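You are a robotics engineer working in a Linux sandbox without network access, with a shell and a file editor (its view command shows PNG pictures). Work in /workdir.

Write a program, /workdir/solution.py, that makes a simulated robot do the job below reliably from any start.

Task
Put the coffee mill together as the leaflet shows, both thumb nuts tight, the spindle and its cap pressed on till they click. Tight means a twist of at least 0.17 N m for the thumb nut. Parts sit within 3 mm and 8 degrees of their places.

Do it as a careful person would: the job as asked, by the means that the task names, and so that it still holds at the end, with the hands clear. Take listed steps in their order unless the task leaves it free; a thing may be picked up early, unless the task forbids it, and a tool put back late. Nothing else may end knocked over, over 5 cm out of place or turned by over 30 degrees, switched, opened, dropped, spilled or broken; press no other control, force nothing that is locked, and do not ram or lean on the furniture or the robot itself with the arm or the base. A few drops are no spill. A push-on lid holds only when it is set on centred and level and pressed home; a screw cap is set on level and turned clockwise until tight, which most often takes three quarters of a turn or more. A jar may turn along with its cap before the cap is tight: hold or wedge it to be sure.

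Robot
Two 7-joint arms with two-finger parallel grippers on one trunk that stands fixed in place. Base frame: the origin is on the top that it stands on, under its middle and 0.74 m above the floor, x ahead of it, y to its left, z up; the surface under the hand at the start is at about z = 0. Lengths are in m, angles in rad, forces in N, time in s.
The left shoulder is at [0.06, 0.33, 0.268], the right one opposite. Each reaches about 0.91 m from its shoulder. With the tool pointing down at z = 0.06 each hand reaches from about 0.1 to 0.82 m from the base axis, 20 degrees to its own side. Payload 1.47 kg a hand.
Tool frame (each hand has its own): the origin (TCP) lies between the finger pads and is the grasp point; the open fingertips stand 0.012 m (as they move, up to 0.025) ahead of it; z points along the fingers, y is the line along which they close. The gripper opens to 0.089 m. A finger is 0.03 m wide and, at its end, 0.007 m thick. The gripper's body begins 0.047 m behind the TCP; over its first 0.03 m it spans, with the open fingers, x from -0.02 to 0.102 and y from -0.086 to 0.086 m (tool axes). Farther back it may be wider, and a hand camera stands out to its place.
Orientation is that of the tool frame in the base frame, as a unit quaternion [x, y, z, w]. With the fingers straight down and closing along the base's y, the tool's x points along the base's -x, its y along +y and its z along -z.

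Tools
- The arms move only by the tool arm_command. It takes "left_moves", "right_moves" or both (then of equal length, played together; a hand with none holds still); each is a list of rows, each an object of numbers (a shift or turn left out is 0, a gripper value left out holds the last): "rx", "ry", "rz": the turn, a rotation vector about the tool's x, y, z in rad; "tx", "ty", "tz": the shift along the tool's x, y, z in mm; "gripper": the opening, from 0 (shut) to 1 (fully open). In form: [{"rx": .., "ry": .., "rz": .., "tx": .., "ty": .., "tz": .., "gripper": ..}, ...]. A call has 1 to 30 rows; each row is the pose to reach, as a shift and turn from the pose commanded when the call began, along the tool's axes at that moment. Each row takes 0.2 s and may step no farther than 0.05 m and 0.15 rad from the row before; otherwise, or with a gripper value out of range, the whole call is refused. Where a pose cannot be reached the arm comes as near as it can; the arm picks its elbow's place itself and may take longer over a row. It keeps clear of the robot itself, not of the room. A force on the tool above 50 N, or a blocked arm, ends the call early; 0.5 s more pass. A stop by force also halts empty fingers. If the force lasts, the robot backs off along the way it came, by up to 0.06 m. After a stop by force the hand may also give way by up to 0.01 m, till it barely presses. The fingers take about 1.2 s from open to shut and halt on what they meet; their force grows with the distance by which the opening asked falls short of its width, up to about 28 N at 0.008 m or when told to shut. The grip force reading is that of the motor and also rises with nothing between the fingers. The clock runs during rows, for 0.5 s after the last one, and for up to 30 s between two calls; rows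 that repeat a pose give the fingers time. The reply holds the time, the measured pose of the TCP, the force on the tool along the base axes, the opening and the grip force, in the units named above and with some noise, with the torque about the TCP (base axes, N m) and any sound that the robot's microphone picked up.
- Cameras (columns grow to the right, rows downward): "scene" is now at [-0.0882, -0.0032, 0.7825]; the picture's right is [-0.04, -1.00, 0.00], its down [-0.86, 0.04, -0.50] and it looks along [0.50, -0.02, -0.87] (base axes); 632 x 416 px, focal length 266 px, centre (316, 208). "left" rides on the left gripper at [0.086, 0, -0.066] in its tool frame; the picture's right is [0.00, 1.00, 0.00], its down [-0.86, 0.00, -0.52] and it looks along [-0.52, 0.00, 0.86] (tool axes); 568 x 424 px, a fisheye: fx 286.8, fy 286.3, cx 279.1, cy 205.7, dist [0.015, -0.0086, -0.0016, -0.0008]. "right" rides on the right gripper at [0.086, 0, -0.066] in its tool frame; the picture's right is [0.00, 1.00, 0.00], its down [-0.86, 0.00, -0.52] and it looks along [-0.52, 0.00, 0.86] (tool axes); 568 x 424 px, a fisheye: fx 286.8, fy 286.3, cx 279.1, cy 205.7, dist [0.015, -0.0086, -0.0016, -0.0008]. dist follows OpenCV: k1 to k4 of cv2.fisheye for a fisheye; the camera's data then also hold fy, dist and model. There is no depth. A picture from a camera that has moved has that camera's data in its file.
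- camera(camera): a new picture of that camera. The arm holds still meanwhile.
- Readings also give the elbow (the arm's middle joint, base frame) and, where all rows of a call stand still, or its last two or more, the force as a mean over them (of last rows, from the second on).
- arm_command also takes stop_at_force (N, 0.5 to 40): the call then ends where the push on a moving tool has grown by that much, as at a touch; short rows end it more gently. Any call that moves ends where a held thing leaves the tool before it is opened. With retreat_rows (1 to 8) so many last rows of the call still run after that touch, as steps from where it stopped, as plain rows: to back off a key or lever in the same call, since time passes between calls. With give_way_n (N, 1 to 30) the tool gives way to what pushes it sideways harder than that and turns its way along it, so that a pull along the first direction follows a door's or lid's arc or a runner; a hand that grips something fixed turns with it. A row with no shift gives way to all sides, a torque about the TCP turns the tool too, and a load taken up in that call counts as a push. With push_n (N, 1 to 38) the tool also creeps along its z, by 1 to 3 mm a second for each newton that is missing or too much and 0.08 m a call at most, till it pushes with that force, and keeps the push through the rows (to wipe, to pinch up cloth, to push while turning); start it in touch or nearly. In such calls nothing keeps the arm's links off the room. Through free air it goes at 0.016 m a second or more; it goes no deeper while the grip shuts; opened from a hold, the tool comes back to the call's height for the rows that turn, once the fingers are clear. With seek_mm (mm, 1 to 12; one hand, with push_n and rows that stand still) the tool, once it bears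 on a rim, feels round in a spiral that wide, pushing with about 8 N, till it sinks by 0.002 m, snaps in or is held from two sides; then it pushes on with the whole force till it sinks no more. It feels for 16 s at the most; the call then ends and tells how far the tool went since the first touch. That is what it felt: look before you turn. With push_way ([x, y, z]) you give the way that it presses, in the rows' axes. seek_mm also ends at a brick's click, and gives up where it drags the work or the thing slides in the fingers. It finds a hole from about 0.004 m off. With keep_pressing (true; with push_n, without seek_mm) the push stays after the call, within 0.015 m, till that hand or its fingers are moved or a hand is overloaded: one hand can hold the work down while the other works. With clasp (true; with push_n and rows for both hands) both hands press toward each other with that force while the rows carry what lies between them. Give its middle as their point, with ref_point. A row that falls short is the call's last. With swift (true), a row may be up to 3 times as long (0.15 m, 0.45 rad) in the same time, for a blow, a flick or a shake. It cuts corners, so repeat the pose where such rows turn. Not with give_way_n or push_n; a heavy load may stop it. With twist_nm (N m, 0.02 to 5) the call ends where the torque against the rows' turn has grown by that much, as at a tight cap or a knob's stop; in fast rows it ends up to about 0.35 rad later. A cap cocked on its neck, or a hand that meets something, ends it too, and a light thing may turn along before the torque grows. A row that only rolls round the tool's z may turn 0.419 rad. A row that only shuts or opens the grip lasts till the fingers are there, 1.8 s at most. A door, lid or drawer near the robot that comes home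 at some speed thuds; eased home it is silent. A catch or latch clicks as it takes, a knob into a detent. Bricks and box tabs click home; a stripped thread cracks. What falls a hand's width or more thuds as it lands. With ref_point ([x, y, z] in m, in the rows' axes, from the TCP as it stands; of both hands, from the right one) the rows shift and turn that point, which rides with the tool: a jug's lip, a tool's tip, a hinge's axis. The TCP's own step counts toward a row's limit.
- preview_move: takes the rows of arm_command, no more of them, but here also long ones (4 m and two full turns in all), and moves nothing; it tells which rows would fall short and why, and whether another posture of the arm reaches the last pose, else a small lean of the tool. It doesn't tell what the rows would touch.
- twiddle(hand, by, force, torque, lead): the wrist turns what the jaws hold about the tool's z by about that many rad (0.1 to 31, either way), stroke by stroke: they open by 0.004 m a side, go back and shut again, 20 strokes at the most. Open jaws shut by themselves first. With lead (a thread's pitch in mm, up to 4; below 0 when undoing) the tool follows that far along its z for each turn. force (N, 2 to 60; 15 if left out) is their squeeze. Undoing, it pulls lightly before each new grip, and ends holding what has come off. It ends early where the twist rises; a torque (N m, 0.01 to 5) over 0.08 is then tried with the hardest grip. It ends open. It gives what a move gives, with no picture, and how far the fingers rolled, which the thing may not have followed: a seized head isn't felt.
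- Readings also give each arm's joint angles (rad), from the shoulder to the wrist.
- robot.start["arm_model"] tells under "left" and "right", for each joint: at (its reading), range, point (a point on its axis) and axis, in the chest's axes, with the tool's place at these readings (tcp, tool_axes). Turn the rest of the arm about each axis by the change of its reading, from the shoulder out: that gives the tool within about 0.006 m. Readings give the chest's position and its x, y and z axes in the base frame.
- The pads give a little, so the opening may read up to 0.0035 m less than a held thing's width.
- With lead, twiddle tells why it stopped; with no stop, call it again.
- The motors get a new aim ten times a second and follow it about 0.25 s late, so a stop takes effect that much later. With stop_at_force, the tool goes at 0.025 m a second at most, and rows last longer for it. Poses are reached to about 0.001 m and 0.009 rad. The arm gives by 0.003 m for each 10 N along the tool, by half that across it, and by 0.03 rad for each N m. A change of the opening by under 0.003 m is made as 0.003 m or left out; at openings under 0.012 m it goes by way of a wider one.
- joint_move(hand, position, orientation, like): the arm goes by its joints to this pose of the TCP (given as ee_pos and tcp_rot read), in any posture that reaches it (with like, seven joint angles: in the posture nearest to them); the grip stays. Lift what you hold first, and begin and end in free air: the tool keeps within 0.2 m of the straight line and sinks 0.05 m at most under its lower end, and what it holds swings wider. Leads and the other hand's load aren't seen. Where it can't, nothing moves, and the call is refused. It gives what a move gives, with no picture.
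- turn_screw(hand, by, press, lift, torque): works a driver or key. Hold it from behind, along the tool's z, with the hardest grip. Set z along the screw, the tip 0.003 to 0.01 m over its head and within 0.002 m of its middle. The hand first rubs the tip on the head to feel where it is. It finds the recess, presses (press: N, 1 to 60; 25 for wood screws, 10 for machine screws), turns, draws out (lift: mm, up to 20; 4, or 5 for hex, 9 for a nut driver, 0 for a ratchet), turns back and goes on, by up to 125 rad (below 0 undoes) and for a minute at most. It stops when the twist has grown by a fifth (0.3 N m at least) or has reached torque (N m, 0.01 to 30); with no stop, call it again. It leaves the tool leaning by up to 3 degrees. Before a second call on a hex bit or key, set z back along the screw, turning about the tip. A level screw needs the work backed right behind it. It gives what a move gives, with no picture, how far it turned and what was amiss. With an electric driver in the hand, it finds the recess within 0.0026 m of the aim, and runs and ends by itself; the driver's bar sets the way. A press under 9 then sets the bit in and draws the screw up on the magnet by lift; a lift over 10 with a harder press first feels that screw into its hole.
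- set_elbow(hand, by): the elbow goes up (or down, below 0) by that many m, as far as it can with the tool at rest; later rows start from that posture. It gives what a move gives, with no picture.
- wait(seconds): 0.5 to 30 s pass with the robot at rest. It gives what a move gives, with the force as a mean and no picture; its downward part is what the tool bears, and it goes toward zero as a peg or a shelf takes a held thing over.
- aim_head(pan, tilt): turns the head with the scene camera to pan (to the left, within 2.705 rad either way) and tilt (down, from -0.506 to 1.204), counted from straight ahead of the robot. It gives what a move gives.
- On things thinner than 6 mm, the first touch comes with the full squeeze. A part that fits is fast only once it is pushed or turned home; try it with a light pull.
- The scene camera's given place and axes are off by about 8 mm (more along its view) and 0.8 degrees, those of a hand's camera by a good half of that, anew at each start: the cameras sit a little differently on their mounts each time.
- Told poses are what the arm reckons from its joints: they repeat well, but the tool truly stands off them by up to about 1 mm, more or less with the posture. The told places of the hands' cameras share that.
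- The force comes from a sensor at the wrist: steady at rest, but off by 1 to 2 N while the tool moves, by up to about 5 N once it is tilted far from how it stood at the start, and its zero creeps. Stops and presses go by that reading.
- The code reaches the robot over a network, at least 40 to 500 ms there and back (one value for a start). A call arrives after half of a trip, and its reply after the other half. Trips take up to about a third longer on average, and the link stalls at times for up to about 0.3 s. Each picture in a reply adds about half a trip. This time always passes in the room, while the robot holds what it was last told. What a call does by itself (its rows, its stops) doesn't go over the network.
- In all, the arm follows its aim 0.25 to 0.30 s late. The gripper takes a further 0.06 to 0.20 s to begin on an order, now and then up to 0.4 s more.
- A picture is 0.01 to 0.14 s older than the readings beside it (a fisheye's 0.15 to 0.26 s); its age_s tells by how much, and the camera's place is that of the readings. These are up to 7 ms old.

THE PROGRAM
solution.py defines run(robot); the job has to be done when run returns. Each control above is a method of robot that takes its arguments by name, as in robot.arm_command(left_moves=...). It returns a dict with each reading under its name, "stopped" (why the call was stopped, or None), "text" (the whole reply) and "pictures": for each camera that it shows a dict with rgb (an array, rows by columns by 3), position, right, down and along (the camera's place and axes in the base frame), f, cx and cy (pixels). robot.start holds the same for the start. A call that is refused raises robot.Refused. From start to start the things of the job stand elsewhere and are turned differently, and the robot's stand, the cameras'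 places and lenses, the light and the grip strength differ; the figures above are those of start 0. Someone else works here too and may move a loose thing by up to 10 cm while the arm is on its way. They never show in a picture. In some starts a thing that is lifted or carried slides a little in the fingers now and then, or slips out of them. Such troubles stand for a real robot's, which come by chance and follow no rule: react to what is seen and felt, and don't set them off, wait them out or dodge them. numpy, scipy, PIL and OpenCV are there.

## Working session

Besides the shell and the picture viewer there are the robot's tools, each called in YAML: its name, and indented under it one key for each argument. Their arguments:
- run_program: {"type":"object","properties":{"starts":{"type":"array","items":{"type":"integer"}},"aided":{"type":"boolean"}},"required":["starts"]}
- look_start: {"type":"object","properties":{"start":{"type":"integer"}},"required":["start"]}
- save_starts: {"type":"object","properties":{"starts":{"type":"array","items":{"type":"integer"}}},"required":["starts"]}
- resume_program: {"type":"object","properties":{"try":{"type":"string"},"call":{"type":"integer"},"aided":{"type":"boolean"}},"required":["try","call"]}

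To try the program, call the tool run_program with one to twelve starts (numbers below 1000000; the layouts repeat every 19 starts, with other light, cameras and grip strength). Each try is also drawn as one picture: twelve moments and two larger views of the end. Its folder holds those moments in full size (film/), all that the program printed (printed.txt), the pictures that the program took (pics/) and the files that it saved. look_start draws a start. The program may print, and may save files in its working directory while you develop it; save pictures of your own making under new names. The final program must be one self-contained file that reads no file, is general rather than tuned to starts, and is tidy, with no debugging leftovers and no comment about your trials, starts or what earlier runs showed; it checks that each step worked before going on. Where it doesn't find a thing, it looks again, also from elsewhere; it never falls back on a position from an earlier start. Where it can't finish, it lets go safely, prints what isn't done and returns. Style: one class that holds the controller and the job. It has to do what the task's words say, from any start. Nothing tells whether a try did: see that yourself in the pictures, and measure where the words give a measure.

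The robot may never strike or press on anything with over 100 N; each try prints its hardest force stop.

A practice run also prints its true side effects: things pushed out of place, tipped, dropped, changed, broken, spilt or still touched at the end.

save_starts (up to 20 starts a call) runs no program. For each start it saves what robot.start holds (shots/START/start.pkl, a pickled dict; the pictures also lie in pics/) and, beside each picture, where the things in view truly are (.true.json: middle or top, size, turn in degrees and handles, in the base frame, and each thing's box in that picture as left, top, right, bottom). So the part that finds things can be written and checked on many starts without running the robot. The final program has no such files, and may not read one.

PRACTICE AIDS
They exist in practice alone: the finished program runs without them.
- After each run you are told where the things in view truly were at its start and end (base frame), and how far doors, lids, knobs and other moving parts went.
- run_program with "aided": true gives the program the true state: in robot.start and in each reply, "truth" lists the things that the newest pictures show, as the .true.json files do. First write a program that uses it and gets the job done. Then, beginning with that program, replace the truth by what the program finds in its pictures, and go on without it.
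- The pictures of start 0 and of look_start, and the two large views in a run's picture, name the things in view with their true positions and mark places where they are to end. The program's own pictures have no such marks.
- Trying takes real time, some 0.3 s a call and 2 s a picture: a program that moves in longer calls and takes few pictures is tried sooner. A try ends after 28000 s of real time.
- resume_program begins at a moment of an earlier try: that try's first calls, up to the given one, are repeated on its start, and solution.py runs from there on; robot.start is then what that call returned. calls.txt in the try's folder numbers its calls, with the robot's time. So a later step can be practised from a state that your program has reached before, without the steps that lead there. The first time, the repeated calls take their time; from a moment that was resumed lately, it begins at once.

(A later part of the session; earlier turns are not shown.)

```bash
cd /workdir && ls && wc -l src/* && cat src/l_work.py
```

```text
__pycache__
build.py
camlib.py
dev.py
dev_full.py
dev_tip.py
devrun.py
dimfit.py
ed.py
fallback_028.py
final.py
gfit.py
joined.py
layouts.pkl
lg.sh
lib.py
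mklay.py
pics
runs
shots
solution.py
src
src_bak1
src_bak2
src_bak3
src_bak4
src_bak5
src_bak6
src_bak7
start0
sv.py
t_45.py
t_45b.py
t_49.py
t_a.py
t_b2.py
t_bias.py
t_bias2.py
t_board.py
t_c.py
t_cal.py
t_cal2.py
t_case.py
t_col.py
t_cov.py
t_cr2.py
t_cr3.py
t_crank.py
t_det.py
t_dims.py
t_dims2.py
t_end.py
t_flip.py
t_flip2.py
t_flip3.py
t_grip.py
t_h.py
t_h2.py
t_h3.py
t_ik.py
t_keep.py
t_l2.py
t_land.py
t_leaf.py
t_ly.py
t_map.py
t_mast.py
t_mem.py
t_oa.py
t_open.py
t_p.py
t_park.py
t_pics.py
t_plan.py
t_poke.py
t_poke2.py
t_r.py
t_rel.py
t_rest.py
t_ring.py
t_room.py
t_scene.py
t_seat.py
t_sl.py
t_sl2.py
t_sp.py
t_spn.py
t_st.py
t_st2.py
t_stable.py
t_v.py
t_wall.py
t_why.py
t_why2.py
t_x.py
tidy.py
tl.py
v
   100 src/a_head.py
   120 src/b_shapes.py
   120 src/c_parts.py
   164 src/d_vision.py
    65 src/d_zcolour.py
   109 src/e_arm.py
   119 src/f_space.py
    77 src/f_zgrips.py
   326 src/g_motion.py
   123 src/h_find.py
   202 src/i_parts.py
   103 src/j_search.py
   176 src/k_handle.py
   487 src/l_work.py
  2291 total
    # ------------------------------------------------------------ taking and setting down

    def locate(self, part, view):
        """Brings a part's pose up to date from the view before the grip; tells whether it is still there."""
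        thing, before = SHAPES[part.kind], part.pose
        about = 1e-4 if thing.round else 0.05
        if part.level:
            shifts = grid(1 if part.kind == "spindle" else 3, 1)
            scores = rating([view], part.kind, before, shifts, 1.0) - 0.01 * length(shifts)
            part.pose = fit([view], thing, shifted(before, shifts[np.argmax(scores)]), sliding(2, about), (3, 2)).pose
        else:
            part.pose = fit([view, *part.views], thing, before, [2, 2, 2, 0.1, 0.1, about], (3, 2)).pose
        score = rating([view], part.kind, part.pose)[0]
        part.pose = part.pose if part.level else self.rested(part.kind, part.pose)
        off = step_between(before, part.pose)
        print("  located", part.kind, off[:3], round(score, 2), round(part.score, 2))
        return score > min(0.45, 0.45 * part.score) and length(off[:3]) < 3.5 and length(off[3:]) < 0.1

    def close_in(self, hand, goal):
        """Comes down to goal, slowly at the end; tells whether nothing was in the way."""
        way = [shifted(goal, h * EZ) for h in (30, 25, 20, 15, 11, 7, 3.5, 0)]
        if self.glide(hand, way[0]) and self.follow(hand, way[1:], stop_at_force=6) and not self.is_at(hand, goal, 1.8):
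            self.follow(hand, [goal], stop_at_force=6)
        return self.is_at(hand, goal, 1.8)

    def take(self, part, plan, step):
        """Picks a part up, to fit it in a step or, with none, to set it aside."""
        hand, width = plan.hand, plan.grip.width
        self.set_fingers(hand, plan.pick.opening)
        self.travel(hand, plan.pick.first, [plan.pick.goal])
        part.sure = False
        if not self.locate(part, self.look(hand)):
            self.lose(part)
            raise self.surprise("the " + part.kind + " is no longer where it was", middle_of(part))
        goal = part.pose @ plan.pick.turn @ plan.grip.pose
        if not self.close_in(hand, goal):
            self.barred.append((hand, goal))
            raise self.surprise("something is in the way of the " + part.kind, middle_of(part))
        self.set_fingers(hand, 0)
        off = step_between(goal, self.tool(hand))
        print("  grasp off", off[:3], "opening", round(self.opening(hand), 1), width)
        if not width - 3 < self.opening(hand) < width + 2.5:
            self.set_fingers(hand, plan.pick.opening)
            self.doubt(part)
            raise Trouble("the fingers did not close on the " + part.kind)
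        self.lose(part)
        held = self.held[hand] = Record(
            kind=part.kind, grip=plan.grip, hold=inverse(plan.grip.pose @ pose(off[:3] * [1, 0, 1])),
            exact=part.level, origin=part.pose @ plan.pick.turn, step=step, spot=plan.spot, tries=0)
        held.view = self.look(hand)
        if not self.lift(hand, 55, 14):
            raise Trouble("the " + part.kind + " caught on something")

    def refit_hold(self, hand, view):
        """Sees how the part truly sits between the fingers; tells whether it has slid or swung in them."""
        held = self.held[hand]
        thing, pivot, T = SHAPES[held.kind], held.grip.pivot, view.tool @ held.hold
        about = 0.04 if held.kind == "crank" else 1e-4
        slack = [0.8, 0.5, 0.4, 1e-4, 0.008, about] if held.exact else [1.5, 0.5, 1, 1e-4, 0.03, about]
        near = fit([view], thing, T, slack, (4, 3, 2), pivot=pivot).pose
        shifts = (grid((1 if held.exact else 5, 10), 1)[:, [0, 2, 1]] - 3 * EZ) @ (T @ pivot)[:3, :3].T
        swings = [T @ pivot @ spin(a * DEG * EY) @ inverse(pivot) for a in (0, -4, 4, -8, 8, -13, 13, -18, 18)]
        far = max((fit([view], thing, best_match([view], thing, [swung], shifts, 1.0), [1, 0.5, 2, 1e-4, 0.05, about],
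                       (3, 2, 2), pivot=pivot).pose for swung in swings),
                  key=lambda F: rating([view], held.kind, F)[0] - 0.5 * abs(step_between(T, F)[4]))
        holds = inverse(view.tool) @ np.array([near, far])
        now, at_first = (np.diff([rating([v], held.kind, v.tool @ H)[0] for H in holds])[0] if v else 0
                         for v in (view, held.view))
        print("  in hand", *[step_between(T, F)[[0, 1, 2, 4, 5]] * [1, 1, 1, 57, 57] for F in (near, far)], round(now, 2), round(at_first, 2))
        slid = at_first < 0.05 and now > (0.1 if held.tries > 1 else 0.15 + 0.5 * abs(step_between(T, far)[4]))
        if slid:
            held.hold, held.exact, held.view = holds[1], False, None
            held.grip = Record(**{**vars(held.grip), "pose": inverse(held.hold)})
        else:
            step = step_between(held.hold, holds[0])
            trust = np.clip(length(step[:3]) / 2 - 0.3, 0.25, 1) if held.exact else 1
            held.hold = nudged(held.hold, trust * step)
        return slid

    def lower(self, hand, goal, rims=(0,), up=EZ, force=3.0, beyond=3.0, pace=1.3):
        """Goes down to goal and a little beyond, slowly near the rims, till it touches; gives the height left."""
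        def height():
            return (self.tool(hand) - goal)[:3, 3] @ up

        heights = [height()]
        while heights[-1] > -beyond:
            heights.append(heights[-1] - (pace if any(-3.5 < heights[-1] - rim < 6 for rim in rims) else 3.5))
        self.follow(hand, [shifted(goal, h * up) for h in heights[1:]], stop_at_force=force)
        return height()

    def let_go(self, hand, opening, rise):
        self.held[hand] = None
        self.set_fingers(hand, opening)
        self.lift(hand, rise)

    def put_away(self, hand):
        """Sets whatever a hand holds down on a free spot, as near to upright as can be, or else where it was."""
        held = self.held[hand]
        part = Record(kind=held.kind, pose=self.tool(hand) @ held.hold, score=0.0, views=[], level=False, sure=False)
        tilts = *rest_tilts(held.kind, held.grip.from_below), 180 * held.grip.from_below
        spots = [spot for spot in (held.spot, *self.free_spots(part)) if spot is not None]
        sites = [self.rest_site(hand, part, spot + up * EZ, tilt)
                 for tilt, up, spot in itertools.product(tilts, (0, 7), spots)]
        sites.append(self.upright_site(hand, held.kind, shifted(held.origin, 3 * EZ), 45, (12, 6), turns=[np.eye(4)]))
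        for site in sites:
            stance = self.stance(site, held.grip)
            if stance:
                self.travel(hand, stance.first, [stance.goal])
                self.lower(hand, site.pose @ stance.turn @ inverse(held.hold), (-3, 3), force=2.5, beyond=7)
                part.pose = self.tool(hand) @ held.hold
                self.loose.append(part)
                self.set_aside.add(part.kind)
                return self.let_go(hand, stance.opening, 50)
        raise Trouble("there is no free spot for the " + held.kind)

    def drag_out(self, part):
        """Draws a part that no grip gets at into the open, under the shut fingertips; tells whether it could."""
        things = self.things([part])
        touches = [T for T in fingertips_at(top_of(part))
                   if clearance(hand_body(0), line(T, shifted(T, 45 * EZ)), things, 2) >= 2]
        for shift in self.drags(part)[:8]:
            free = [T for T in touches if clearance(hand_body(0), line(T, shifted(T, shift)), things, 2) >= 2]
            with suppress(NoWay):
                hand, k = self.approach([[shifted(T, by) for by in (45 * EZ, 10 * EZ, shift)] for T in free], 0)
                part.sure = False
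                if self.lower(hand, free[k], (0, 4), beyond=5) > -4.5:
                    self.lift(hand, -2, 1)
                    self.glide(hand, shifted(self.tool(hand), shift), 5, stop_at_force=12)
                    part.pose = shifted(part.pose, (self.tool(hand) - free[k])[:3, 3] * [1, 1, 0])
                print("  dragged", shift, self.tool(hand)[:3, 3] - free[k][:3, 3])
                self.lift(hand, 45)
                return True
        return False

    # ------------------------------------------------------------ fitting parts to the case

    def mill_solids(self, hand, view, without=()):
        """The parts on the case and in the hand, which may hide things from a view."""
        held = self.held[hand]
        solids = [s for o in self.mill(without)[1:] for s in o.solids]
        return solids + (placed(SHAPES[held.kind].solids, view.tool @ held.hold) if held else [])

    def refit_case(self, hand, view):
        found = fit([view], SHAPES["case"], self.case, sliding(2, 0.01), (4, 2, 2), self.mill_solids(hand, view))
        print("  case", step_between(self.case, found.pose)[[0, 1, 5]] * [1, 1, 57], round(found.support, 2))
        if found.support < 0.28:
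            self.case_in_doubt = True
            raise Trouble("the case is not where it was")
        self.case = found.pose

    def find_case_again(self):
        views = self.look_round(self.case[:3, 3] + 60 * EZ, 330, 22, 2)
        if not views:
            raise Trouble("no place to look at the case from")
        poses = [self.case @ spin(EZ * a * DEG) for a in range(-44, 45, 4)]
        rough = best_match(views, SHAPES["case"], poses, grid(110, 4), 1.5)
        self.case = fit(views, SHAPES["case"], rough, sliding(4, 0.05), (4, 3, 2)).pose
        self.case_in_doubt = False

    def fit_crank(self, views, others):
        """Finds which way the crank points, as it turns freely on the spindle."""
        droop = BARE_DROOP if "cap" in self.to_do() else CAPPED_DROOP
        poses = [self.case @ hanging_crank(a * DEG, droop) for a in range(-40, 41, 2)]
        rough = best_match(views, SHAPES["crank"], poses, np.zeros((1, 3)), 1.0)
        return fit(views, SHAPES["crank"], rough, [0.3, 0.3, 0.5, 1e-4, 0.01, 0.04], (3, 2), others, HUB)

    def feel_in(self, hand, name, goal, up, spread):
        """Lowers the held part to goal, and tells whether it is on.

        Where the part rubs it is pushed a little harder, and a round one may slide the rest of the
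        way by itself. Where it lands on a rim it is tried again where the hole most likely is. The
        grip goes gently, since the crank levers on the cap.
        """
        across = unit(goal[:3, 1] - (goal[:3, 1] @ up) * up)
        axes = np.c_[np.cross(across, up), across, up]
        rims, (force, pace) = STEPS[name].rims, (2.5, 0.8) if name == "grip" else (3.0, 1.3)

        def place():
            return (self.tool(hand) - goal)[:3, 3] @ axes

        aim, landings, left, pushes, undone = np.zeros(3), [], 0, 0, self.to_do()
        for _ in range(16):
            left = self.lower(hand, shifted(goal, axes @ aim), [*rims, left], up, force, pace=pace)
            print("  poke", aim[:2], place()[:2], round(left, 1), self.force(hand) @ axes, self.snapped)
            if left < 4 or self.snapped and name in PRESSES:
                return True
            if left > rims[0] + 4 or self.to_do() != undone or self.is_barred(hand, goal):
                break
            if pushes > 2 and left < rims[-2] - 7:
                return SHAPES[STEPS[name].kind].round
            if left < rims[0] and np.abs(rims[:-1] - left).min() > 3.6 and pushes < 3:
                self.glide(hand, shifted(self.tool(hand), -min(8, left - 1) * up), pace, stop_at_force=2.2 * force)
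                aim, pushes = place() * [1, 1, 0], pushes + 1
                continue
            landings = [(a, p) for a, p in landings if abs(p[2] - left) < 4.5] + [(aim, place())]
            aim = likely_hole(*map(np.array, zip(*landings)), spread)
            self.follow(hand, [shifted(goal, axes @ (place() + 2 * EZ)),
                               shifted(goal, axes @ (aim + (left + 4) * EZ))], stop_at_force=5)
        return False

    def press(self, hand, forces):
        """Pushes straight down, harder each time, till something clicks home."""
        for force in forces:
            if not self.snapped:
                self.lift(hand, -4 - 0.4 * force, 0.8, stop_at_force=force)
                print("  pressed", force, self.snapped, self.force(hand))

    def thread_on(self, hand, name, stance):
        """Brings the held part down onto its seat and lets it go there."""
        held, way = self.held[hand], STEPS[name].way

        def goal(height=0.0):
            return self.seat(name) @ pose(height * EZ) @ stance.turn @ inverse(held.hold)

        self.travel(hand, goal(way + HOVER), [goal()])
        view = self.look(hand)
        self.refit_case(hand, view)
        if self.refit_hold(hand, view):
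            return
        if name == "grip":
            crank = self.fit_crank([view], self.mill_solids(hand, view, ["crank"]))
            print("  crank", step_between(self.case @ hanging_crank(0, CAPPED_DROOP), crank.pose) * [1, 1, 1, 57, 57, 57], round(crank.support, 2))
            self.built["crank"].pose = inverse(self.case) @ crank.pose
        self.snapped = False
        self.follow(hand, [goal(way + h) for h in (15, 11, 7)], stop_at_force=5)
        up = self.seat(name)[:3, 2]
        on = self.feel_in(hand, name, goal(), up, held.tries * (1 if held.exact else 1.5))
        if on and name in PRESSES:
            self.press(hand, PRESSES[name])
            on = self.snapped or name in self.set_aside
        if not on:
            left = (self.tool(hand) - goal())[:3, 3] @ up
            self.glide(hand, shifted(self.tool(hand), max(way + HOVER - left, 18) * up), 10)
            raise Trouble("the " + held.kind + " would not go on")
        clicked = self.snapped
        self.last_seen[held.kind] = self.seat(name)[:3, 3]
        tips = apply(held.grip.pose, [(x, 0, tip_reach(stance.opening)) for x in (-15, 15)])[:, 2].min()
        self.let_go(hand, stance.opening, max(way + 10, SHAPES[held.kind].hull[:, 2].max() - tips + 20))
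        if self.check_seat(name, [self.look(hand)]) and name in PRESSES:
            self.built[name].home = clicked

    def check_seat(self, name, views):
        """Takes a part as built in if the views show it on its seat, and tells whether they do."""
        kind, seat = STEPS[name].kind, self.seat(name)
        others = [s for o in self.mill() for s in o.solids]
        if name == "crank":
            found = self.fit_crank(views, others)
            seat = found.pose
        else:
            about = 1e-4 if SHAPES[kind].round else 0.03
            found = fit(views, SHAPES[kind], seat, [0.7, 0.7, 1, 0.01, 0.01, about], (4, 3, 2), others)
        print("  seated", step_between(self.seat(name), found.pose)[[0, 1, 2, 4, 5]] * [1, 1, 1, 57, 57], round(found.support, 2), found.count)
        if found.support > 0.3:
            self.built[name] = Record(kind=kind, pose=inverse(self.case) @ seat, home=kind not in (*PRESSES, "nut"))
        return found.support > 0.3

    def slide_drawer_in(self, hand, stance):
        """Sets the drawer's far edge on the case's ledge, slides it half in and lets it go."""
        held, edge = self.held[hand], pose(SHAPES["drawer"].hull[:, 0].max() * EX)

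        def goal(out, up, aside=0.0):
            dip = np.interp(out, (ALL_OUT - 35, ALL_OUT - 18), (0, 1.5 * DEG))
            return self.drawer_at(out, up, aside) @ edge @ spin(dip * EY) @ inverse(edge) @ inverse(held.hold)

        self.travel(hand, goal(ALL_OUT, 45), [goal(HALF_OUT, 0)])
        view = self.look(hand)
        self.refit_case(hand, view)
        if self.refit_hold(hand, view):
            return
        self.follow(hand, [goal(ALL_OUT, up) for up in (38, 31, 24, 17, 12)], stop_at_force=5)
        floor = self.lower(hand, goal(ALL_OUT, 0), beyond=4)
        if floor > 9:
            self.barred.append((hand, goal(HALF_OUT, 0)))
            raise self.surprise("the drawer does not come down to its ledge", self.tool(hand)[:3, 3])
        floor = 0 if floor < -3.5 else floor
        for up, aside in ((0, 0), (-0.8, 0), (0.8, 0), (0, 1.5), (0, -1.5), (1.8, 0), (-1.6, 0)):
            self.follow(hand, [goal(ALL_OUT + 2, floor + up + 2, aside), goal(ALL_OUT, floor + up, aside)])
            outs = [*np.arange(ALL_OUT - 2, ALL_OUT - 17, -2), *np.linspace(ALL_OUT - 20, HALF_OUT, 10)]
            out = ALL_OUT
            for force in (5, 8, 10):
                self.follow(hand, [goal(o, floor + up, aside) for o in outs if o < out], stop_at_force=force)
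                out = (goal(0, 0) - self.tool(hand))[:3, 3] @ self.case[:3, 1]
                print("  in", round(floor, 1), up, aside, round(out - HALF_OUT, 1), self.force(hand) @ self.case[:3, :3])
                if out < HALF_OUT + 12:
                    self.built["drawer"] = Record(kind="drawer", home=False,
                                                  pose=inverse(self.case) @ self.drawer_at(out))
                    return self.let_go(hand, stance.opening, 45)
                if out > ALL_OUT - 16:
                    break
            self.glide(hand, goal(ALL_OUT, floor + up, aside), 8)
        self.lift(hand, 45)
        raise self.surprise("the drawer would not go in", self.tool(hand)[:3, 3])

    def deliver(self, hand):
        """Fits the held part in; one that is in the way or will not go in this grip is set down."""
        held = self.held[hand]
        patience = 2 if abs(held.grip.lean) > 30 else 3
        stance = held.step and held.tries < patience and self.stance(self.place_site(hand, held.step), held.grip)
        held.tries += 1
        if not stance:
            self.put_away(hand)
        elif held.step == "drawer":
            self.slide_drawer_in(hand, stance)
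        else:
            self.thread_on(hand, held.step, stance)

    # ------------------------------------------------------------ pushing, pressing and screwing home

    def approach(self, ways, opening):
        """Takes a free hand to the start of the easiest of several ways; gives the hand and the way's number."""
        options = []
        for hand in HANDS:
            obstacles = self.obstacles(hand)
            for k, way in enumerate([] if self.held[hand] else ways):
                free = clearance(hand_body(opening), way[:2], obstacles, 3) >= 3
                plan = free and self.posture(hand, way, obstacles)
                if plan:
                    change = 0.3 * length(plan.joints - self.joints(hand)) + 0.5 * angle_between(way[0][:3, 2], -EZ)
                    options.append((plan.cost + change + (hand != self.busy), hand, k))
        if not options:
            raise NoWay("no hand gets there")
        _, hand, k = min(options)
        self.rise(hand)
        self.set_fingers(hand, opening)
        self.travel(hand, ways[k][0], ways[k][1:])
        return hand, k

    def push_drawer_home(self):
        """Pushes the drawer's knob with shut fingers till the drawer stops."""
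        drawer, inward = self.built["drawer"], self.case[:3, 1]
        out = STEPS["drawer"].pose[1, 3] - drawer.pose[1, 3] + 9

        def pusher(axes, out, up=0.0):
            points = hand_body(0).points @ axes.T
            height = 21 - points[:, 2].min()
            front = (points[points[:, 2] + height < 36] @ inward).max()
            knob = apply(self.drawer_at(out), SHAPES["drawer"].hull[:, 0].min() * EX)
            return pose(knob * [1, 1, 0] - front * inward + (height + up) * EZ, axes)

        choices = [tool_axes(heading_of(inward) + a * DEG, lean * DEG) for a, lean in (
            (0, 0), (180, 0), (90, 0), (-90, 0), (0, -20), (180, 20), (0, 14), (180, -14), (0, 30), (180, -30))]
        choices = [axes for axes in choices if clearance(hand_body(0), [pusher(axes, -2)], self.mill(["drawer"])) > 4]
        hand, k = self.approach([[pusher(axes, out, 45), pusher(axes, out), pusher(axes, 0)] for axes in choices], 0)
        axes = choices[k]
        if not self.close_in(hand, pusher(axes, out)):
            drawer.pose = shifted(drawer.pose, -10 * EY)
            raise self.surprise("something is in the way of the drawer's knob", self.tool(hand)[:3, 3])
        for force in (4, 9):
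            if out > 2.5:
                outs = np.linspace(out - 3, -8, int(out / 3) + 3)
                self.follow(hand, [pusher(axes, o) for o in outs], stop_at_force=force)
                out = (pusher(axes, 0) - self.tool(hand))[:3, 3] @ inward
                print("  pushed", round(out, 1), self.force(hand))
        drawer.pose = shifted(STEPS["drawer"].pose, -out * EY)
        self.follow(hand, [pusher(axes, out + 8, up) for up in (0, 25, 60)])
        if not -6.5 < out < 3:
            raise Trouble("the drawer did not go home")
        drawer.pose = STEPS["drawer"].pose

    def over(self, name, height, opening):
        """Brings a free hand over a built part; gives it and its pose with the fingertips at a height on the part."""
        def goal(heading):
            at = apply(self.case @ self.built[name].pose, height * EZ)
            return pose(at + tip_reach(min(opening, 24)) * EZ, tool_axes(heading * DEG))

        hand, k = self.approach([[shifted(goal(a), h * EZ) for h in (45, 25, 0)] for a in range(0, 360, 15)], opening)
        self.refit_case(hand, self.look(hand))
        return hand, goal(15 * k)

    def press_from_above(self):
        """Presses the spindle's top, or the cap on it, with shut fingers till it clicks."""
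        name = "cap" if "cap" in self.built else "spindle"
        hand, goal = self.over(name, SHAPES[name].hull[:, 2].max(), 0)
        self.snapped = False
        self.glide(hand, shifted(goal, 20 * EZ), 12)
        self.lower(hand, goal, (0, 6))
        self.press(hand, (22, 32))
        left = (self.tool(hand) - goal)[2, 3]
        print("  on top", left)
        self.lift(hand, 30)
        if left < -4:
            del self.built[name]
            raise Trouble("the " + name + " is not in its place")
        if left > 2 and not self.snapped:
            raise Trouble("the " + name + " did not click")

    def screw(self, name, turns):
        """Turns a thumb nut down its post by so many turns or till it is tight; tells whether it is."""
        nut = self.built[name]
        hand, goal = self.over(name, 5, 38)
        if not self.close_in(hand, goal):
            raise Trouble("something is in the way of the thumb nut")
        self.set_fingers(hand, 0)
        if abs(self.opening(hand) - WAISTS["nut"][0]) > 3:
            del self.built[name]
            self.let_go(hand, 38, 45)
            raise Trouble("the thumb nut is not on its post")
        angle, twist = 2 * np.pi * turns, 0.0
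        while angle > 0.2 and twist < 0.8 * TIGHT:
            reply = self.call("twiddle", hand=hand, by=float(min(angle, 31)), torque=TIGHT, lead=PITCH)
            rolled, why = reply.get("fingers rolled", 0.0), str(reply["stopped"])
            angle -= max(rolled, 1.0)
            nut.pose[2, 3] = max(nut.pose[2, 3] - PITCH * rolled / (2 * np.pi), NUT_DOWN)
            twist = TIGHT if "torque asked" in why else max(map(float, re.findall(r"([\d.]+) N m", why)), default=0)
            print("  twiddled", name, rolled, reply["strokes"], reply["stopped"], round(nut.pose[2, 3], 2))
        tight = twist >= 0.8 * TIGHT
        if tight and nut.pose[2, 3] > NUT_DOWN + 2.5:
            self.call("twiddle", hand=hand, by=-2 * np.pi, lead=-PITCH)
            nut.pose[2, 3], tight = nut.pose[2, 3] + PITCH, False
        self.let_go(hand, 38, 45)
        return tight

    def drive_home(self, name):
        """Makes a part that is in its place fast. The nuts are drawn up in turn, so that the bridge stays level."""
        if name == "drawer":
            self.push_drawer_home()
        elif name in PRESSES:
            self.press_from_above()
        elif name == "first nut":
            self.screw(name, (self.built[name].pose[2, 3] - NUT_DOWN - 0.6) / PITCH)
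        elif not all(self.screw(nut, 8) for nut in (name, "first nut", name)):
            raise Trouble("a thumb nut did not get tight")
        self.built[name].home = True

    # ------------------------------------------------------------ the job

    def advance(self, name):
        """Does the next thing that a step needs while its part is loose: a search, a closer look or a grip."""
        kind, seat = STEPS[name].kind, self.seat(name)[:3, 3]
        if kind in self.missing() and length((self.last_seen.get(kind, seat + 99) - seat)[:2]) < 30:
            if self.check_seat(name, self.look_round(seat + 10 * EZ, 170, 45, 2)):
                return
        part = self.fetch(name)
        if not part.sure:
            return self.inspect(part)
        for mover, plan, step in self.moves(name, part):
            if not mover.sure:
                return self.inspect(mover)
            if plan:
                print("  plan", name, "|", mover.kind, step, plan.hand, plan.grip.lean, plan.grip.pivot[2, 3], round(plan.cost, 1))
                return self.take(mover, plan, step)
        self.barred.clear()
        if part.score < 0.5 or not self.drag_out(part):
            self.doubt(part)
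            raise Trouble("no grip was found for the " + kind)

    def to_do(self):
        return [name for name in STEPS if name not in self.built or not self.built[name].home]

    def work_on(self, name):
        holder = next((hand for hand in HANDS if self.held[hand]), None)
        if self.unseen:
            self.survey()
        elif self.case_in_doubt:
            self.find_case_again()
        elif holder:
            self.deliver(holder)
        elif self.place_in_doubt is not None:
            self.look_again()
        elif name in self.built:
            self.drive_home(name)
        else:
            self.advance(name)

    def assemble(self):
        """Works through the leaflet's steps, getting over troubles on the way, and says what is left undone."""
        efforts, troubles = Counter(), Counter()
        while self.to_do():
            name = self.to_do()[0]
            efforts[name] += 1
            if efforts[name] > 64 or troubles[name] > 15:
                break
            if efforts[name] % 16 == 1:
                self.barred.clear()
            try:
                self.work_on(name)
            except (Trouble, ValueError) as trouble:
                troubles[name] += 1
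                print(f"Trouble at {self.now['time_s']:.0f} s, with the {name}: {trouble}.")
                with suppress(Trouble):
                    self.rise(self.busy)
        for hand, _ in itertools.product(HANDS, range(2)):
            with suppress(Trouble):
                if self.held[hand]:
                    self.put_away(hand)
                self.park(hand)
        print("Not done: " + ", ".join(self.to_do()) if self.to_do() else "The coffee mill is put together.")
```

```bash
cd /workdir && cat src/a_head.py src/c_parts.py src/f_zgrips.py src/d_zcolour.py
```

```text
import itertools
import re
from collections import Counter
from contextlib import suppress
from functools import lru_cache
from types import SimpleNamespace as Record

import cv2
import numpy as np
from scipy import ndimage, optimize, spatial
from scipy.spatial.transform import Rotation

EX, EY, EZ = np.eye(3)
DEG = np.pi / 180


# ---------------------------------------------------------------- rigid motions

def pose(at=(0, 0, 0), axes=None):
    T = np.eye(4)
    T[:3, 3] = at
    if axes is not None:
        T[:3, :3] = axes
    return T


def turn(vector):
    return Rotation.from_rotvec(np.asarray(vector, float)).as_matrix()


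def turn_of(R):
    return Rotation.from_matrix(R[:3, :3]).as_rotvec()


def spin(vector):
    return pose(axes=turn(vector))


def shifted(T, by):
    return pose(by) @ T


def nudged(T, step):
    """T shifted by step[:3] and turned by step[3:], both along its own axes."""
    return T @ pose(step[:3], turn(step[3:]))


def inverse(T):
    return pose(-T[:3, :3].T @ T[:3, 3], T[:3, :3].T)


def step_between(A, B):
    D = inverse(A) @ B
    return np.r_[D[:3, 3], turn_of(D)]


def apply(T, points):
    return np.asarray(points, float) @ T[:3, :3].T + T[:3, 3]


def length(v):
    return np.sqrt(np.sum(np.square(v), -1))


def unit(v):
    v = np.asarray(v, float)
    return v / (length(v)[..., None] + 1e-12)


def level_way(heading):
    return np.array([np.cos(heading), np.sin(heading), 0.0])


def heading_of(v):
    return np.arctan2(v[1], v[0])


def angle_between(a, b):
    return np.arccos(np.clip(unit(a) @ unit(b), -1, 1))


def swing(a, b):
    """The least turn that takes direction a to direction b."""
    axis = np.cross(a, b)
    if length(axis) < 1e-9:
        axis = np.cross(a, EX if abs(unit(a)[0]) < 0.9 else EY)
    return turn(unit(axis) * angle_between(a, b))


def upright(T, height=0.0):
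    """The level pose at this height that is most like T."""
    return pose((T[0, 3], T[1, 3], height), turn(EZ * heading_of(T[:3, 0])))


def tool_axes(heading, lean=0.0):
    """Fingers down, the camera's side toward heading; lean tips the wrist toward that side."""
    x = level_way(heading)
    return np.c_[x, np.cross(-EZ, x), -EZ] @ turn(-lean * EY)


# ---------------------------------------------------------------- the mill and what lies around it

POST = 44.0
BOARD = block((-125, 125), (-110, 110), (0, 8), "blue")
KNOB = pose((0, 0, 17.5)) @ spin(-EY * np.pi / 2)

# The case's x runs from post to post and its drawer opens toward -y. Each part's z points up as it
# is to sit, from its underside.
SHAPES = {
    "case": shape(
        block((-64.7, 64.7), (-64.7, 64.7), (5, 11), "green"),
        block((-52.3, -29.6), (-51.5, 51.5), (11, 53.8), "green"),
        block((29.6, 52.3), (-51.5, 51.5), (11, 53.8), "green"),
        block((-29.6, 29.6), (40, 51.5), (11, 53.8), "green"),
        block((-55.75, 55.75), (-55.75, 55.75), (53.8, 60.2), "green"),
        tube((60.2, 71.4), 30.7, "dark", bore=24.9),
        tube((60.2, 71.4), 8.65, "dark", bore=4.2),
        *[tube((60.2, 142.9), 2.6, "steel", frame=pose((x, 0, 0))) for x in (-POST, POST)], gap=3),
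    "drawer": shape(
        block((-19, 67), (-28, 28), (0, 3.5), "wood"),
        block((-19, 67), (-28, -24.7), (3.5, 36.5), "wood"),
        block((-19, 67), (24.7, 28), (3.5, 36.5), "wood"),
        block((63.7, 67), (-24.7, 24.7), (3.5, 36.5), "wood"),
        block((-19, -15.7), (-24.7, 24.7), (3.5, 36.5), "wood"),
        block((-24, -19), (-29, 29), (0, 38), "brown"),
        tube((24, 32.5), 3.4, "brass", frame=KNOB), tube((32.5, 41.5), 7.3, "brass", frame=KNOB), gap=3),
    "spindle": shape(tube((0, 109.5), 3.8, "steel"), gap=2),
    "cone": shape(tube((0, 14.7), (15, 9.3), "dark", bore=4.6), tube((14.7, 23.8), 9.2, "dark", bore=4.6)),
    "ring": shape(tube((0, 23.8), 23.8, "steel", bore=18.7), gap=2),
    "spring": shape(tube((0, 21.2), 6.9, "steel", bore=4.9)),
    "washer": shape(tube((0, 3.6), 11.8, "brass", bore=4.8)),
    "hopper": shape(tube((0, 14), 30.1, "copper", bore=24.6), tube((14, 50.4), 30.1, "copper", bore=28.3),
                    gap=2.5),
    "bridge": shape(drilled(block((-56.3, 56.3), (-12, 12), (0, 6.8), "green"),
                            (-POST, 3.7), (0, 4.6), (POST, 3.7)), gap=2),
    "nut": shape(tube((0, 4), 6.5, "brass", bore=3.4), tube((4, 14), 12.1, "brass", bore=3.4)),
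    "collar": shape(tube((0, 17.6), 14.9, "dark", bore=4.6)),
    "crank": shape(tube((0, 11.8), 9.9, "steel", bore=4.4), block((8, 82.6), (-5, 5), (3, 5.5), "steel"),
                   tube((5.5, 25), 2.7, "steel", frame=pose((76, 0, 0))), gap=2),
    "cap": shape(tube((0, 10.6), 8.55, "brass", bore=4), tube((10.6, 13.2), 6.5, "brass"),
                 tube((13.2, 16.8), (8.55, 5.5), "brass")),
    "grip": shape(tube((0, 12), (9.5, 8.4), "brown", bore=3.3), tube((12, 23.3), (8.4, 12.25), "brown"),
                  tube((23.3, 30.2), 12.25, "brown"), tube((30.2, 35), (12.25, 7), "brown")),
    "board": shape(BOARD, gap=4),
    "burr board": shape(
        BOARD, tube((8, 33.5), 13, "blue", bore=4.6, frame=pose((80, 80, 0))),
        tube((8, 18), 3.5, "blue", frame=pose((-5, 5, 0))), tube((8, 19.5), 3.5, "blue", frame=pose((-5, -70, 0))),
        tube((8, 16), 7, "blue", frame=pose((-5, -70, 0))), gap=4),
    "crank board": shape(
        BOARD, *[block((x - 2.7, x + 2.7), (y - 15, y + 15), (8, 16), "blue")
                 for x, y in ((-67, 80), (-23, 80), (-84, -70), (-22, -70))],
        tube((8, 20), 2.4, "blue", frame=pose((85, -69, 0))), gap=4),
    "table": shape(block((-403, 403), (-603, 603), (-1, 0), "wood"), gap=20),
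    "leaflet": shape(*placed([block((0, 1), (-210, 210), (0, 302), "paper")], spin(EY * 29.3 * DEG)), gap=10),
}

# The parts that come on a stand of their own, with their places on each board.
STANDS = {"burr board": {"spindle": (80, 80, 8), "spring": (-5, 5, 8), "washer": (-5, -70, 16)},
          "crank board": {"bridge": (-45, 80, 16)}}

# The leaflet's steps in order: where each part is to sit on the case, and the heights of its underside
# at which it has to pass a rim on its way down.
STEPS = {name: Record(kind=name.split()[-1], pose=pose(at, turn(EZ * np.pi / 2 * (name == "drawer"))),
                      rims=np.array([*rims, at[2]]) - at[2], way=max([*rims, at[2]]) - at[2])
         for name, at, *rims in (
             ("drawer", (0, -33, 12)), ("spindle", (0, 0, 60), 71.4), ("cone", (0, 0, 72), 169.5),
             ("ring", (0, 0, 60.3), 169.5, 71.4), ("spring", (0, 0, 96), 169.5), ("washer", (0, 0, 117.6), 169.5),
             ("hopper", (0, 0, 72), 169.5, 83), ("bridge", (0, 0, 122.3), 169.5, 143),
             ("first nut", (-POST, 0, 135.2), 143), ("second nut", (POST, 0, 135.2), 143),
             ("collar", (0, 0, 129.4), 169.5), ("crank", (0, 0, 147.3), 169.5), ("cap", (0, 0, 160.3), 169.5),
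             ("grip", (76, 0, 152.8), 172.3))}
HOVER = 19.0

# How far the drawer stands out when it is set on the case's ledge, and when it is let go.
ALL_OUT, HALF_OUT = 95.0, 41.0
GRIP_SEAT = inverse(STEPS["crank"].pose) @ STEPS["grip"].pose
HUB = pose(5.9 * EZ)

# The crank's hub has play on the spindle, so its arm hangs by these angles: bare, and under the cap.
BARE_DROOP, CAPPED_DROOP = 5.5 * DEG, 2.4 * DEG

# The posts' pitch, the height of a thumb nut that is down on the bridge, and the twist to tighten it to.
PITCH, NUT_DOWN, TIGHT = 1.0, 129.2, 0.25

# The parts that click home, with the forces to try on them while they are in the fingers.
PRESSES = {"spindle": (18,), "cap": (12, 18)}

# Where each part is held: its width between the fingers, and the heights that have this width.
WAISTS = {"drawer": (56.3, 8, 36), "spindle": (8, 52, 100), "cone": (18.4, 18, 23.8), "ring": (47.6, 0, 23.8),
          "spring": (14, 0, 22), "washer": (23.6, 0, 3.6), "hopper": (60.2, 0, 50), "bridge": (24, 0, 6.8),
          "nut": (24.2, 4, 14), "collar": (29.8, 0, 17.6), "crank": (19.8, 0, 11.8), "cap": (17.1, 0, 13),
          "grip": (24.5, 22, 31)}
CONE_FOOT = 29.5, 0, 5.5
SAME_BOTH_ENDS = ("spindle", "ring", "spring", "washer", "collar", "bridge")


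def middle_of(part):
    return apply(part.pose, SHAPES[part.kind].middle)


def top_of(part):
    hull = apply(part.pose, SHAPES[part.kind].hull)
    return hull[hull[:, 2] > hull[:, 2].max() - 1].mean(0)


def end_over_end(kind):
    middle = pose(SHAPES[kind].middle)
    return middle @ spin(EY * np.pi) @ inverse(middle)


def hanging_crank(heading, droop):
    """The crank's pose on the case, with the rim of its hub on the collar."""
    return STEPS["crank"].pose @ pose(9.9 * droop * EZ) @ HUB @ spin(heading * EZ) @ spin(droop * EY) @ inverse(HUB)


def odd_tilts(kind):
    """The tilts besides upright at which a part may be found."""
    return {"drawer": (10, -10), "crank": (11, -7, 180, 90, -90), "bridge": (8, 90), "spindle": (82, 90),
            "spring": (30, 60, 90), "washer": (20, 45, 70), "hopper": (12, 90, 180), "ring": (18, 45, 90),
            "collar": (24, 48, 90)}.get(kind, (24, 48, 90, 180))
# ---------------------------------------------------------------- ways to hold a part

LEANS = (0, 9, 14, -14, 19, 25, -25, 35, -35, 45, -45, -55)


def turnings(kind):
    """The turns that leave a part as it is: about its own z and, for some, end over end."""
    step = 15 if SHAPES[kind].round else 180 if kind == "bridge" else 360
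    flips = [np.eye(4), end_over_end(kind)] if kind in SAME_BOTH_ENDS else [np.eye(4)]
    return [flip @ spin(EZ * a * DEG) for flip in flips for a in range(0, 360, step)]


def rest_tilts(kind, from_below):
    """The tilts at which a part may be set down; one that is upside down is righted by stages."""
    if kind == "spindle":
        return (90,)
    return (75, 90, 120) if from_below else (0, 35, 90) if kind == "crank" else (0, 90)


@lru_cache(None)
def grips(kind, from_below=False):
    """Tool poses in a part's frame that close across its waist, the best ones first.

    Each has its pivot: a frame between the pads, with the part's z and the fingers closing along y.
    """
    width, low, high = CONE_FOOT if from_below and kind == "cone" else WAISTS[kind]
    tip, span = tip_reach(width), high - low
    waist = np.outer(np.linspace(low, high, 49), EZ)
    flip = pose((low + high) * EZ, turn(np.pi * EY)) if from_below else np.eye(4)
    heights = [low - 3, low - 1.5, *(high - d for d in (48, 36, 27, 20, 15, 12, 9, 7, 5.5) if d < span), low]
    sides = np.arange(0, 360, {"crank": 30, "drawer": 180}.get(kind, 360)) * DEG
    lengthwise = itertools.product(sides, LEANS, heights, (0, 10, -10), [0])
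    crosswise = itertools.product(sides, (65, -65, 78, -78, 90, -90, 104, -104), [(low + high) / 2],
                                  (0, -16) if kind == "crank" else (0, 10, -10), {min(width / 2 - 1.5, 7), 2})
    found = []
    for side, lean, height, aside, depth in (*lengthwise, *crosswise):
        G = flip @ pose(height * EZ, tool_axes(side, lean * DEG)) @ pose((aside * np.sign(lean), 0, depth - tip))
        x, _, z = apply(inverse(G), waist).T
        between = (np.abs(x) < 14) & (z < tip + 0.01) & (z > tip - 36)
        overlap = span * between.mean()
        if (overlap >= min(3.5 if aside < -10 else 5, 0.9 * span) and (lean or not aside)
                and (span < 12 or height >= low)
                and clearance(hand_body(round(width + 2)), [G], [part_body(kind)], 1) > 0.2):
            firmness = min(overlap + max(0, low - height), 30)
            cost = (0.25 * bool(lean) + abs(lean) / 25 + 0.015 * abs(aside) + 5 / firmness
                    + 0.4 * abs(np.sin(side)) + 0.2 * (depth == 2))
            found.append(Record(pose=G, width=width, side=side, lean=lean, cost=cost, from_below=from_below,
                                pivot=pose(waist[between].mean(0), turn(side * EZ))))
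    return sorted(found, key=lambda g: g.cost)


def fingertips_at(point):
    """Poses in which the shut fingers have their lowest edge at a point."""
    for heading, lean in itertools.product(range(0, 360, 30), (0, 20, -20, 35)):
        axes = tool_axes(heading * DEG, lean * DEG)
        points = hand_body(0).points @ axes.T
        yield pose(point - points[points[:, 2] < points[:, 2].min() + 0.5].mean(0), axes)


def likely_hole(aims, landings, spread):
    """Where to try next, after a part aimed at some points has landed on a rim at others.

    The hole is near the first aim but under none of the landings, and since rims are rounded a part
    sinks the deeper the nearer to the hole it lands.
    """
    spots = grid(4, 0.2) + aims[0]

    def caught(at):
        return 0.85 * np.exp(-(length((spots - at)[:, :2]) / 0.65) ** 4)

    odds = (1 + length((spots - aims[0]) / [0.9, 0.55, 1] / spread) ** 2 / 6) ** -4
    for aim, at in zip(aims, landings):
        odds *= (1 - caught(at)) * (1 - 0.5 * caught(aim))
    heights = landings[:, 2]
    misses = heights - 0.65 * np.minimum(length((spots[:, None] - landings)[..., :2]), 3)
    odds *= 0.2 + np.exp(len(heights) * (heights.var() - misses.var(1)) / (2 * 0.38 ** 2))
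    return max(spots[odds >= 0.05 * odds.max()], key=lambda spot: odds @ caught(spot))
# ---------------------------------------------------------------- colours

# Each stuff's brightness, redness and blueness against the table's wood, and how widely they stray.
COLOURS = {"table": ((0, 0, 0), (0.16, 0.04, 0.06)), "shade": ((-0.3, 0, 0), (0.12, 0.03, 0.05)),
           "blue": ((-0.1, -0.47, 0.55), (0.3, 0.09, 0.11)),
           "green": ((-0.5, -0.5, 0.0), (0.35, 0.13, 0.12)), "brass": ((0, 0.04, -0.6), (0.55, 0.1, 0.22)),
           "dark": ((-0.8, -0.15, 0.2), (0.35, 0.09, 0.11)), "steel": ((0, -0.18, 0.22), (0.55, 0.06, 0.08)),
           "brown": ((-0.6, 0.07, 0.0), (0.3, 0.08, 0.12)), "copper": ((-0.8, 0.5, -0.4), (0.6, 0.2, 0.25)),
           "wood": ((-0.35, 0.1, -0.17), (0.55, 0.05, 0.09))}


def tints(rgb):
    tone = np.log(rgb + 6)
    return np.stack([tone.mean(-1), tone[..., 0] - tone[..., 1], tone[..., 2] - tone[..., 1]], -1)


def likeness(view, stuff, pixels):
    """The odds that pixels show this stuff rather than the table or a board."""
    if stuff not in view.fields:
        tint = tints(view.rgb) - view.wood

        def density(name):
            mean, spread = np.float32(COLOURS[name])
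            return (1 + np.square((tint - mean) / spread) @ np.float32([0.2] * 3)) ** -4 / spread.prod()

        own, rivals = density(stuff), [name for name in ("table", "shade", "blue") if name != stuff]
        view.fields[stuff] = np.uint8(255 * own / (own + 6 + sum(map(density, rivals))) + 0.5)
    return sample(view.fields[stuff], pixels) / 255


@lru_cache(None)
def innards(kind):
    """Points inside a thing, away from its edges, by stuff."""
    points = {}
    for solid in SHAPES[kind].solids:
        drawn = apply(solid.frame, np.random.default_rng(0).uniform(-1, 1, (int(20 + solid.half.prod() ** 0.5), 3))
                      * solid.half)
        points.setdefault(solid.stuff, []).append(drawn[depth_in(solid, drawn) > 0.7])
    return {stuff: np.random.default_rng(0).permutation(np.concatenate(p))[:40] for stuff, p in points.items()}


def colour_match(view, kind, T, shifts):
    """How much of a thing, for each shift of its pose, shows its own colours."""
    return np.mean([likeness(view, stuff, project_shifted(view, apply(T, points), shifts)).mean(1)
                    for stuff, points in innards(kind).items()], 0)


def rating(views, kind, T, shifts=np.zeros((1, 3)), blur=0.0):
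    """How well a part at a pose suits the views in edges and colour, for each shift of the pose."""
    return sum(agreement(v, SHAPES[kind], T, shifts, blur) + 0.3 * colour_match(v, kind, T, shifts)
               for v in views) / len(views)


def attitudes(kind, tilts):
    """Turns of a part that tip its z by each of the tilts, toward all sides."""
    found = []
    for tilt in tilts:
        if not SHAPES[kind].round:
            headings = range(0, 180 if kind == "bridge" and tilt % 90 == 0 else 360, 8)
            axis = EY if kind != "drawer" and abs(tilt) < 30 else EX
            found += [turn(EZ * a * DEG) @ turn(axis * tilt * DEG) for a in headings]
        else:
            count = int(1 + min(length(SHAPES[kind].hull).max(), 60) * 0.8 * abs(np.sin(tilt * DEG)))
            found += [turn(EZ * a * 2 * np.pi / count) @ turn(EY * tilt * DEG) for a in range(count)]
    return found
```

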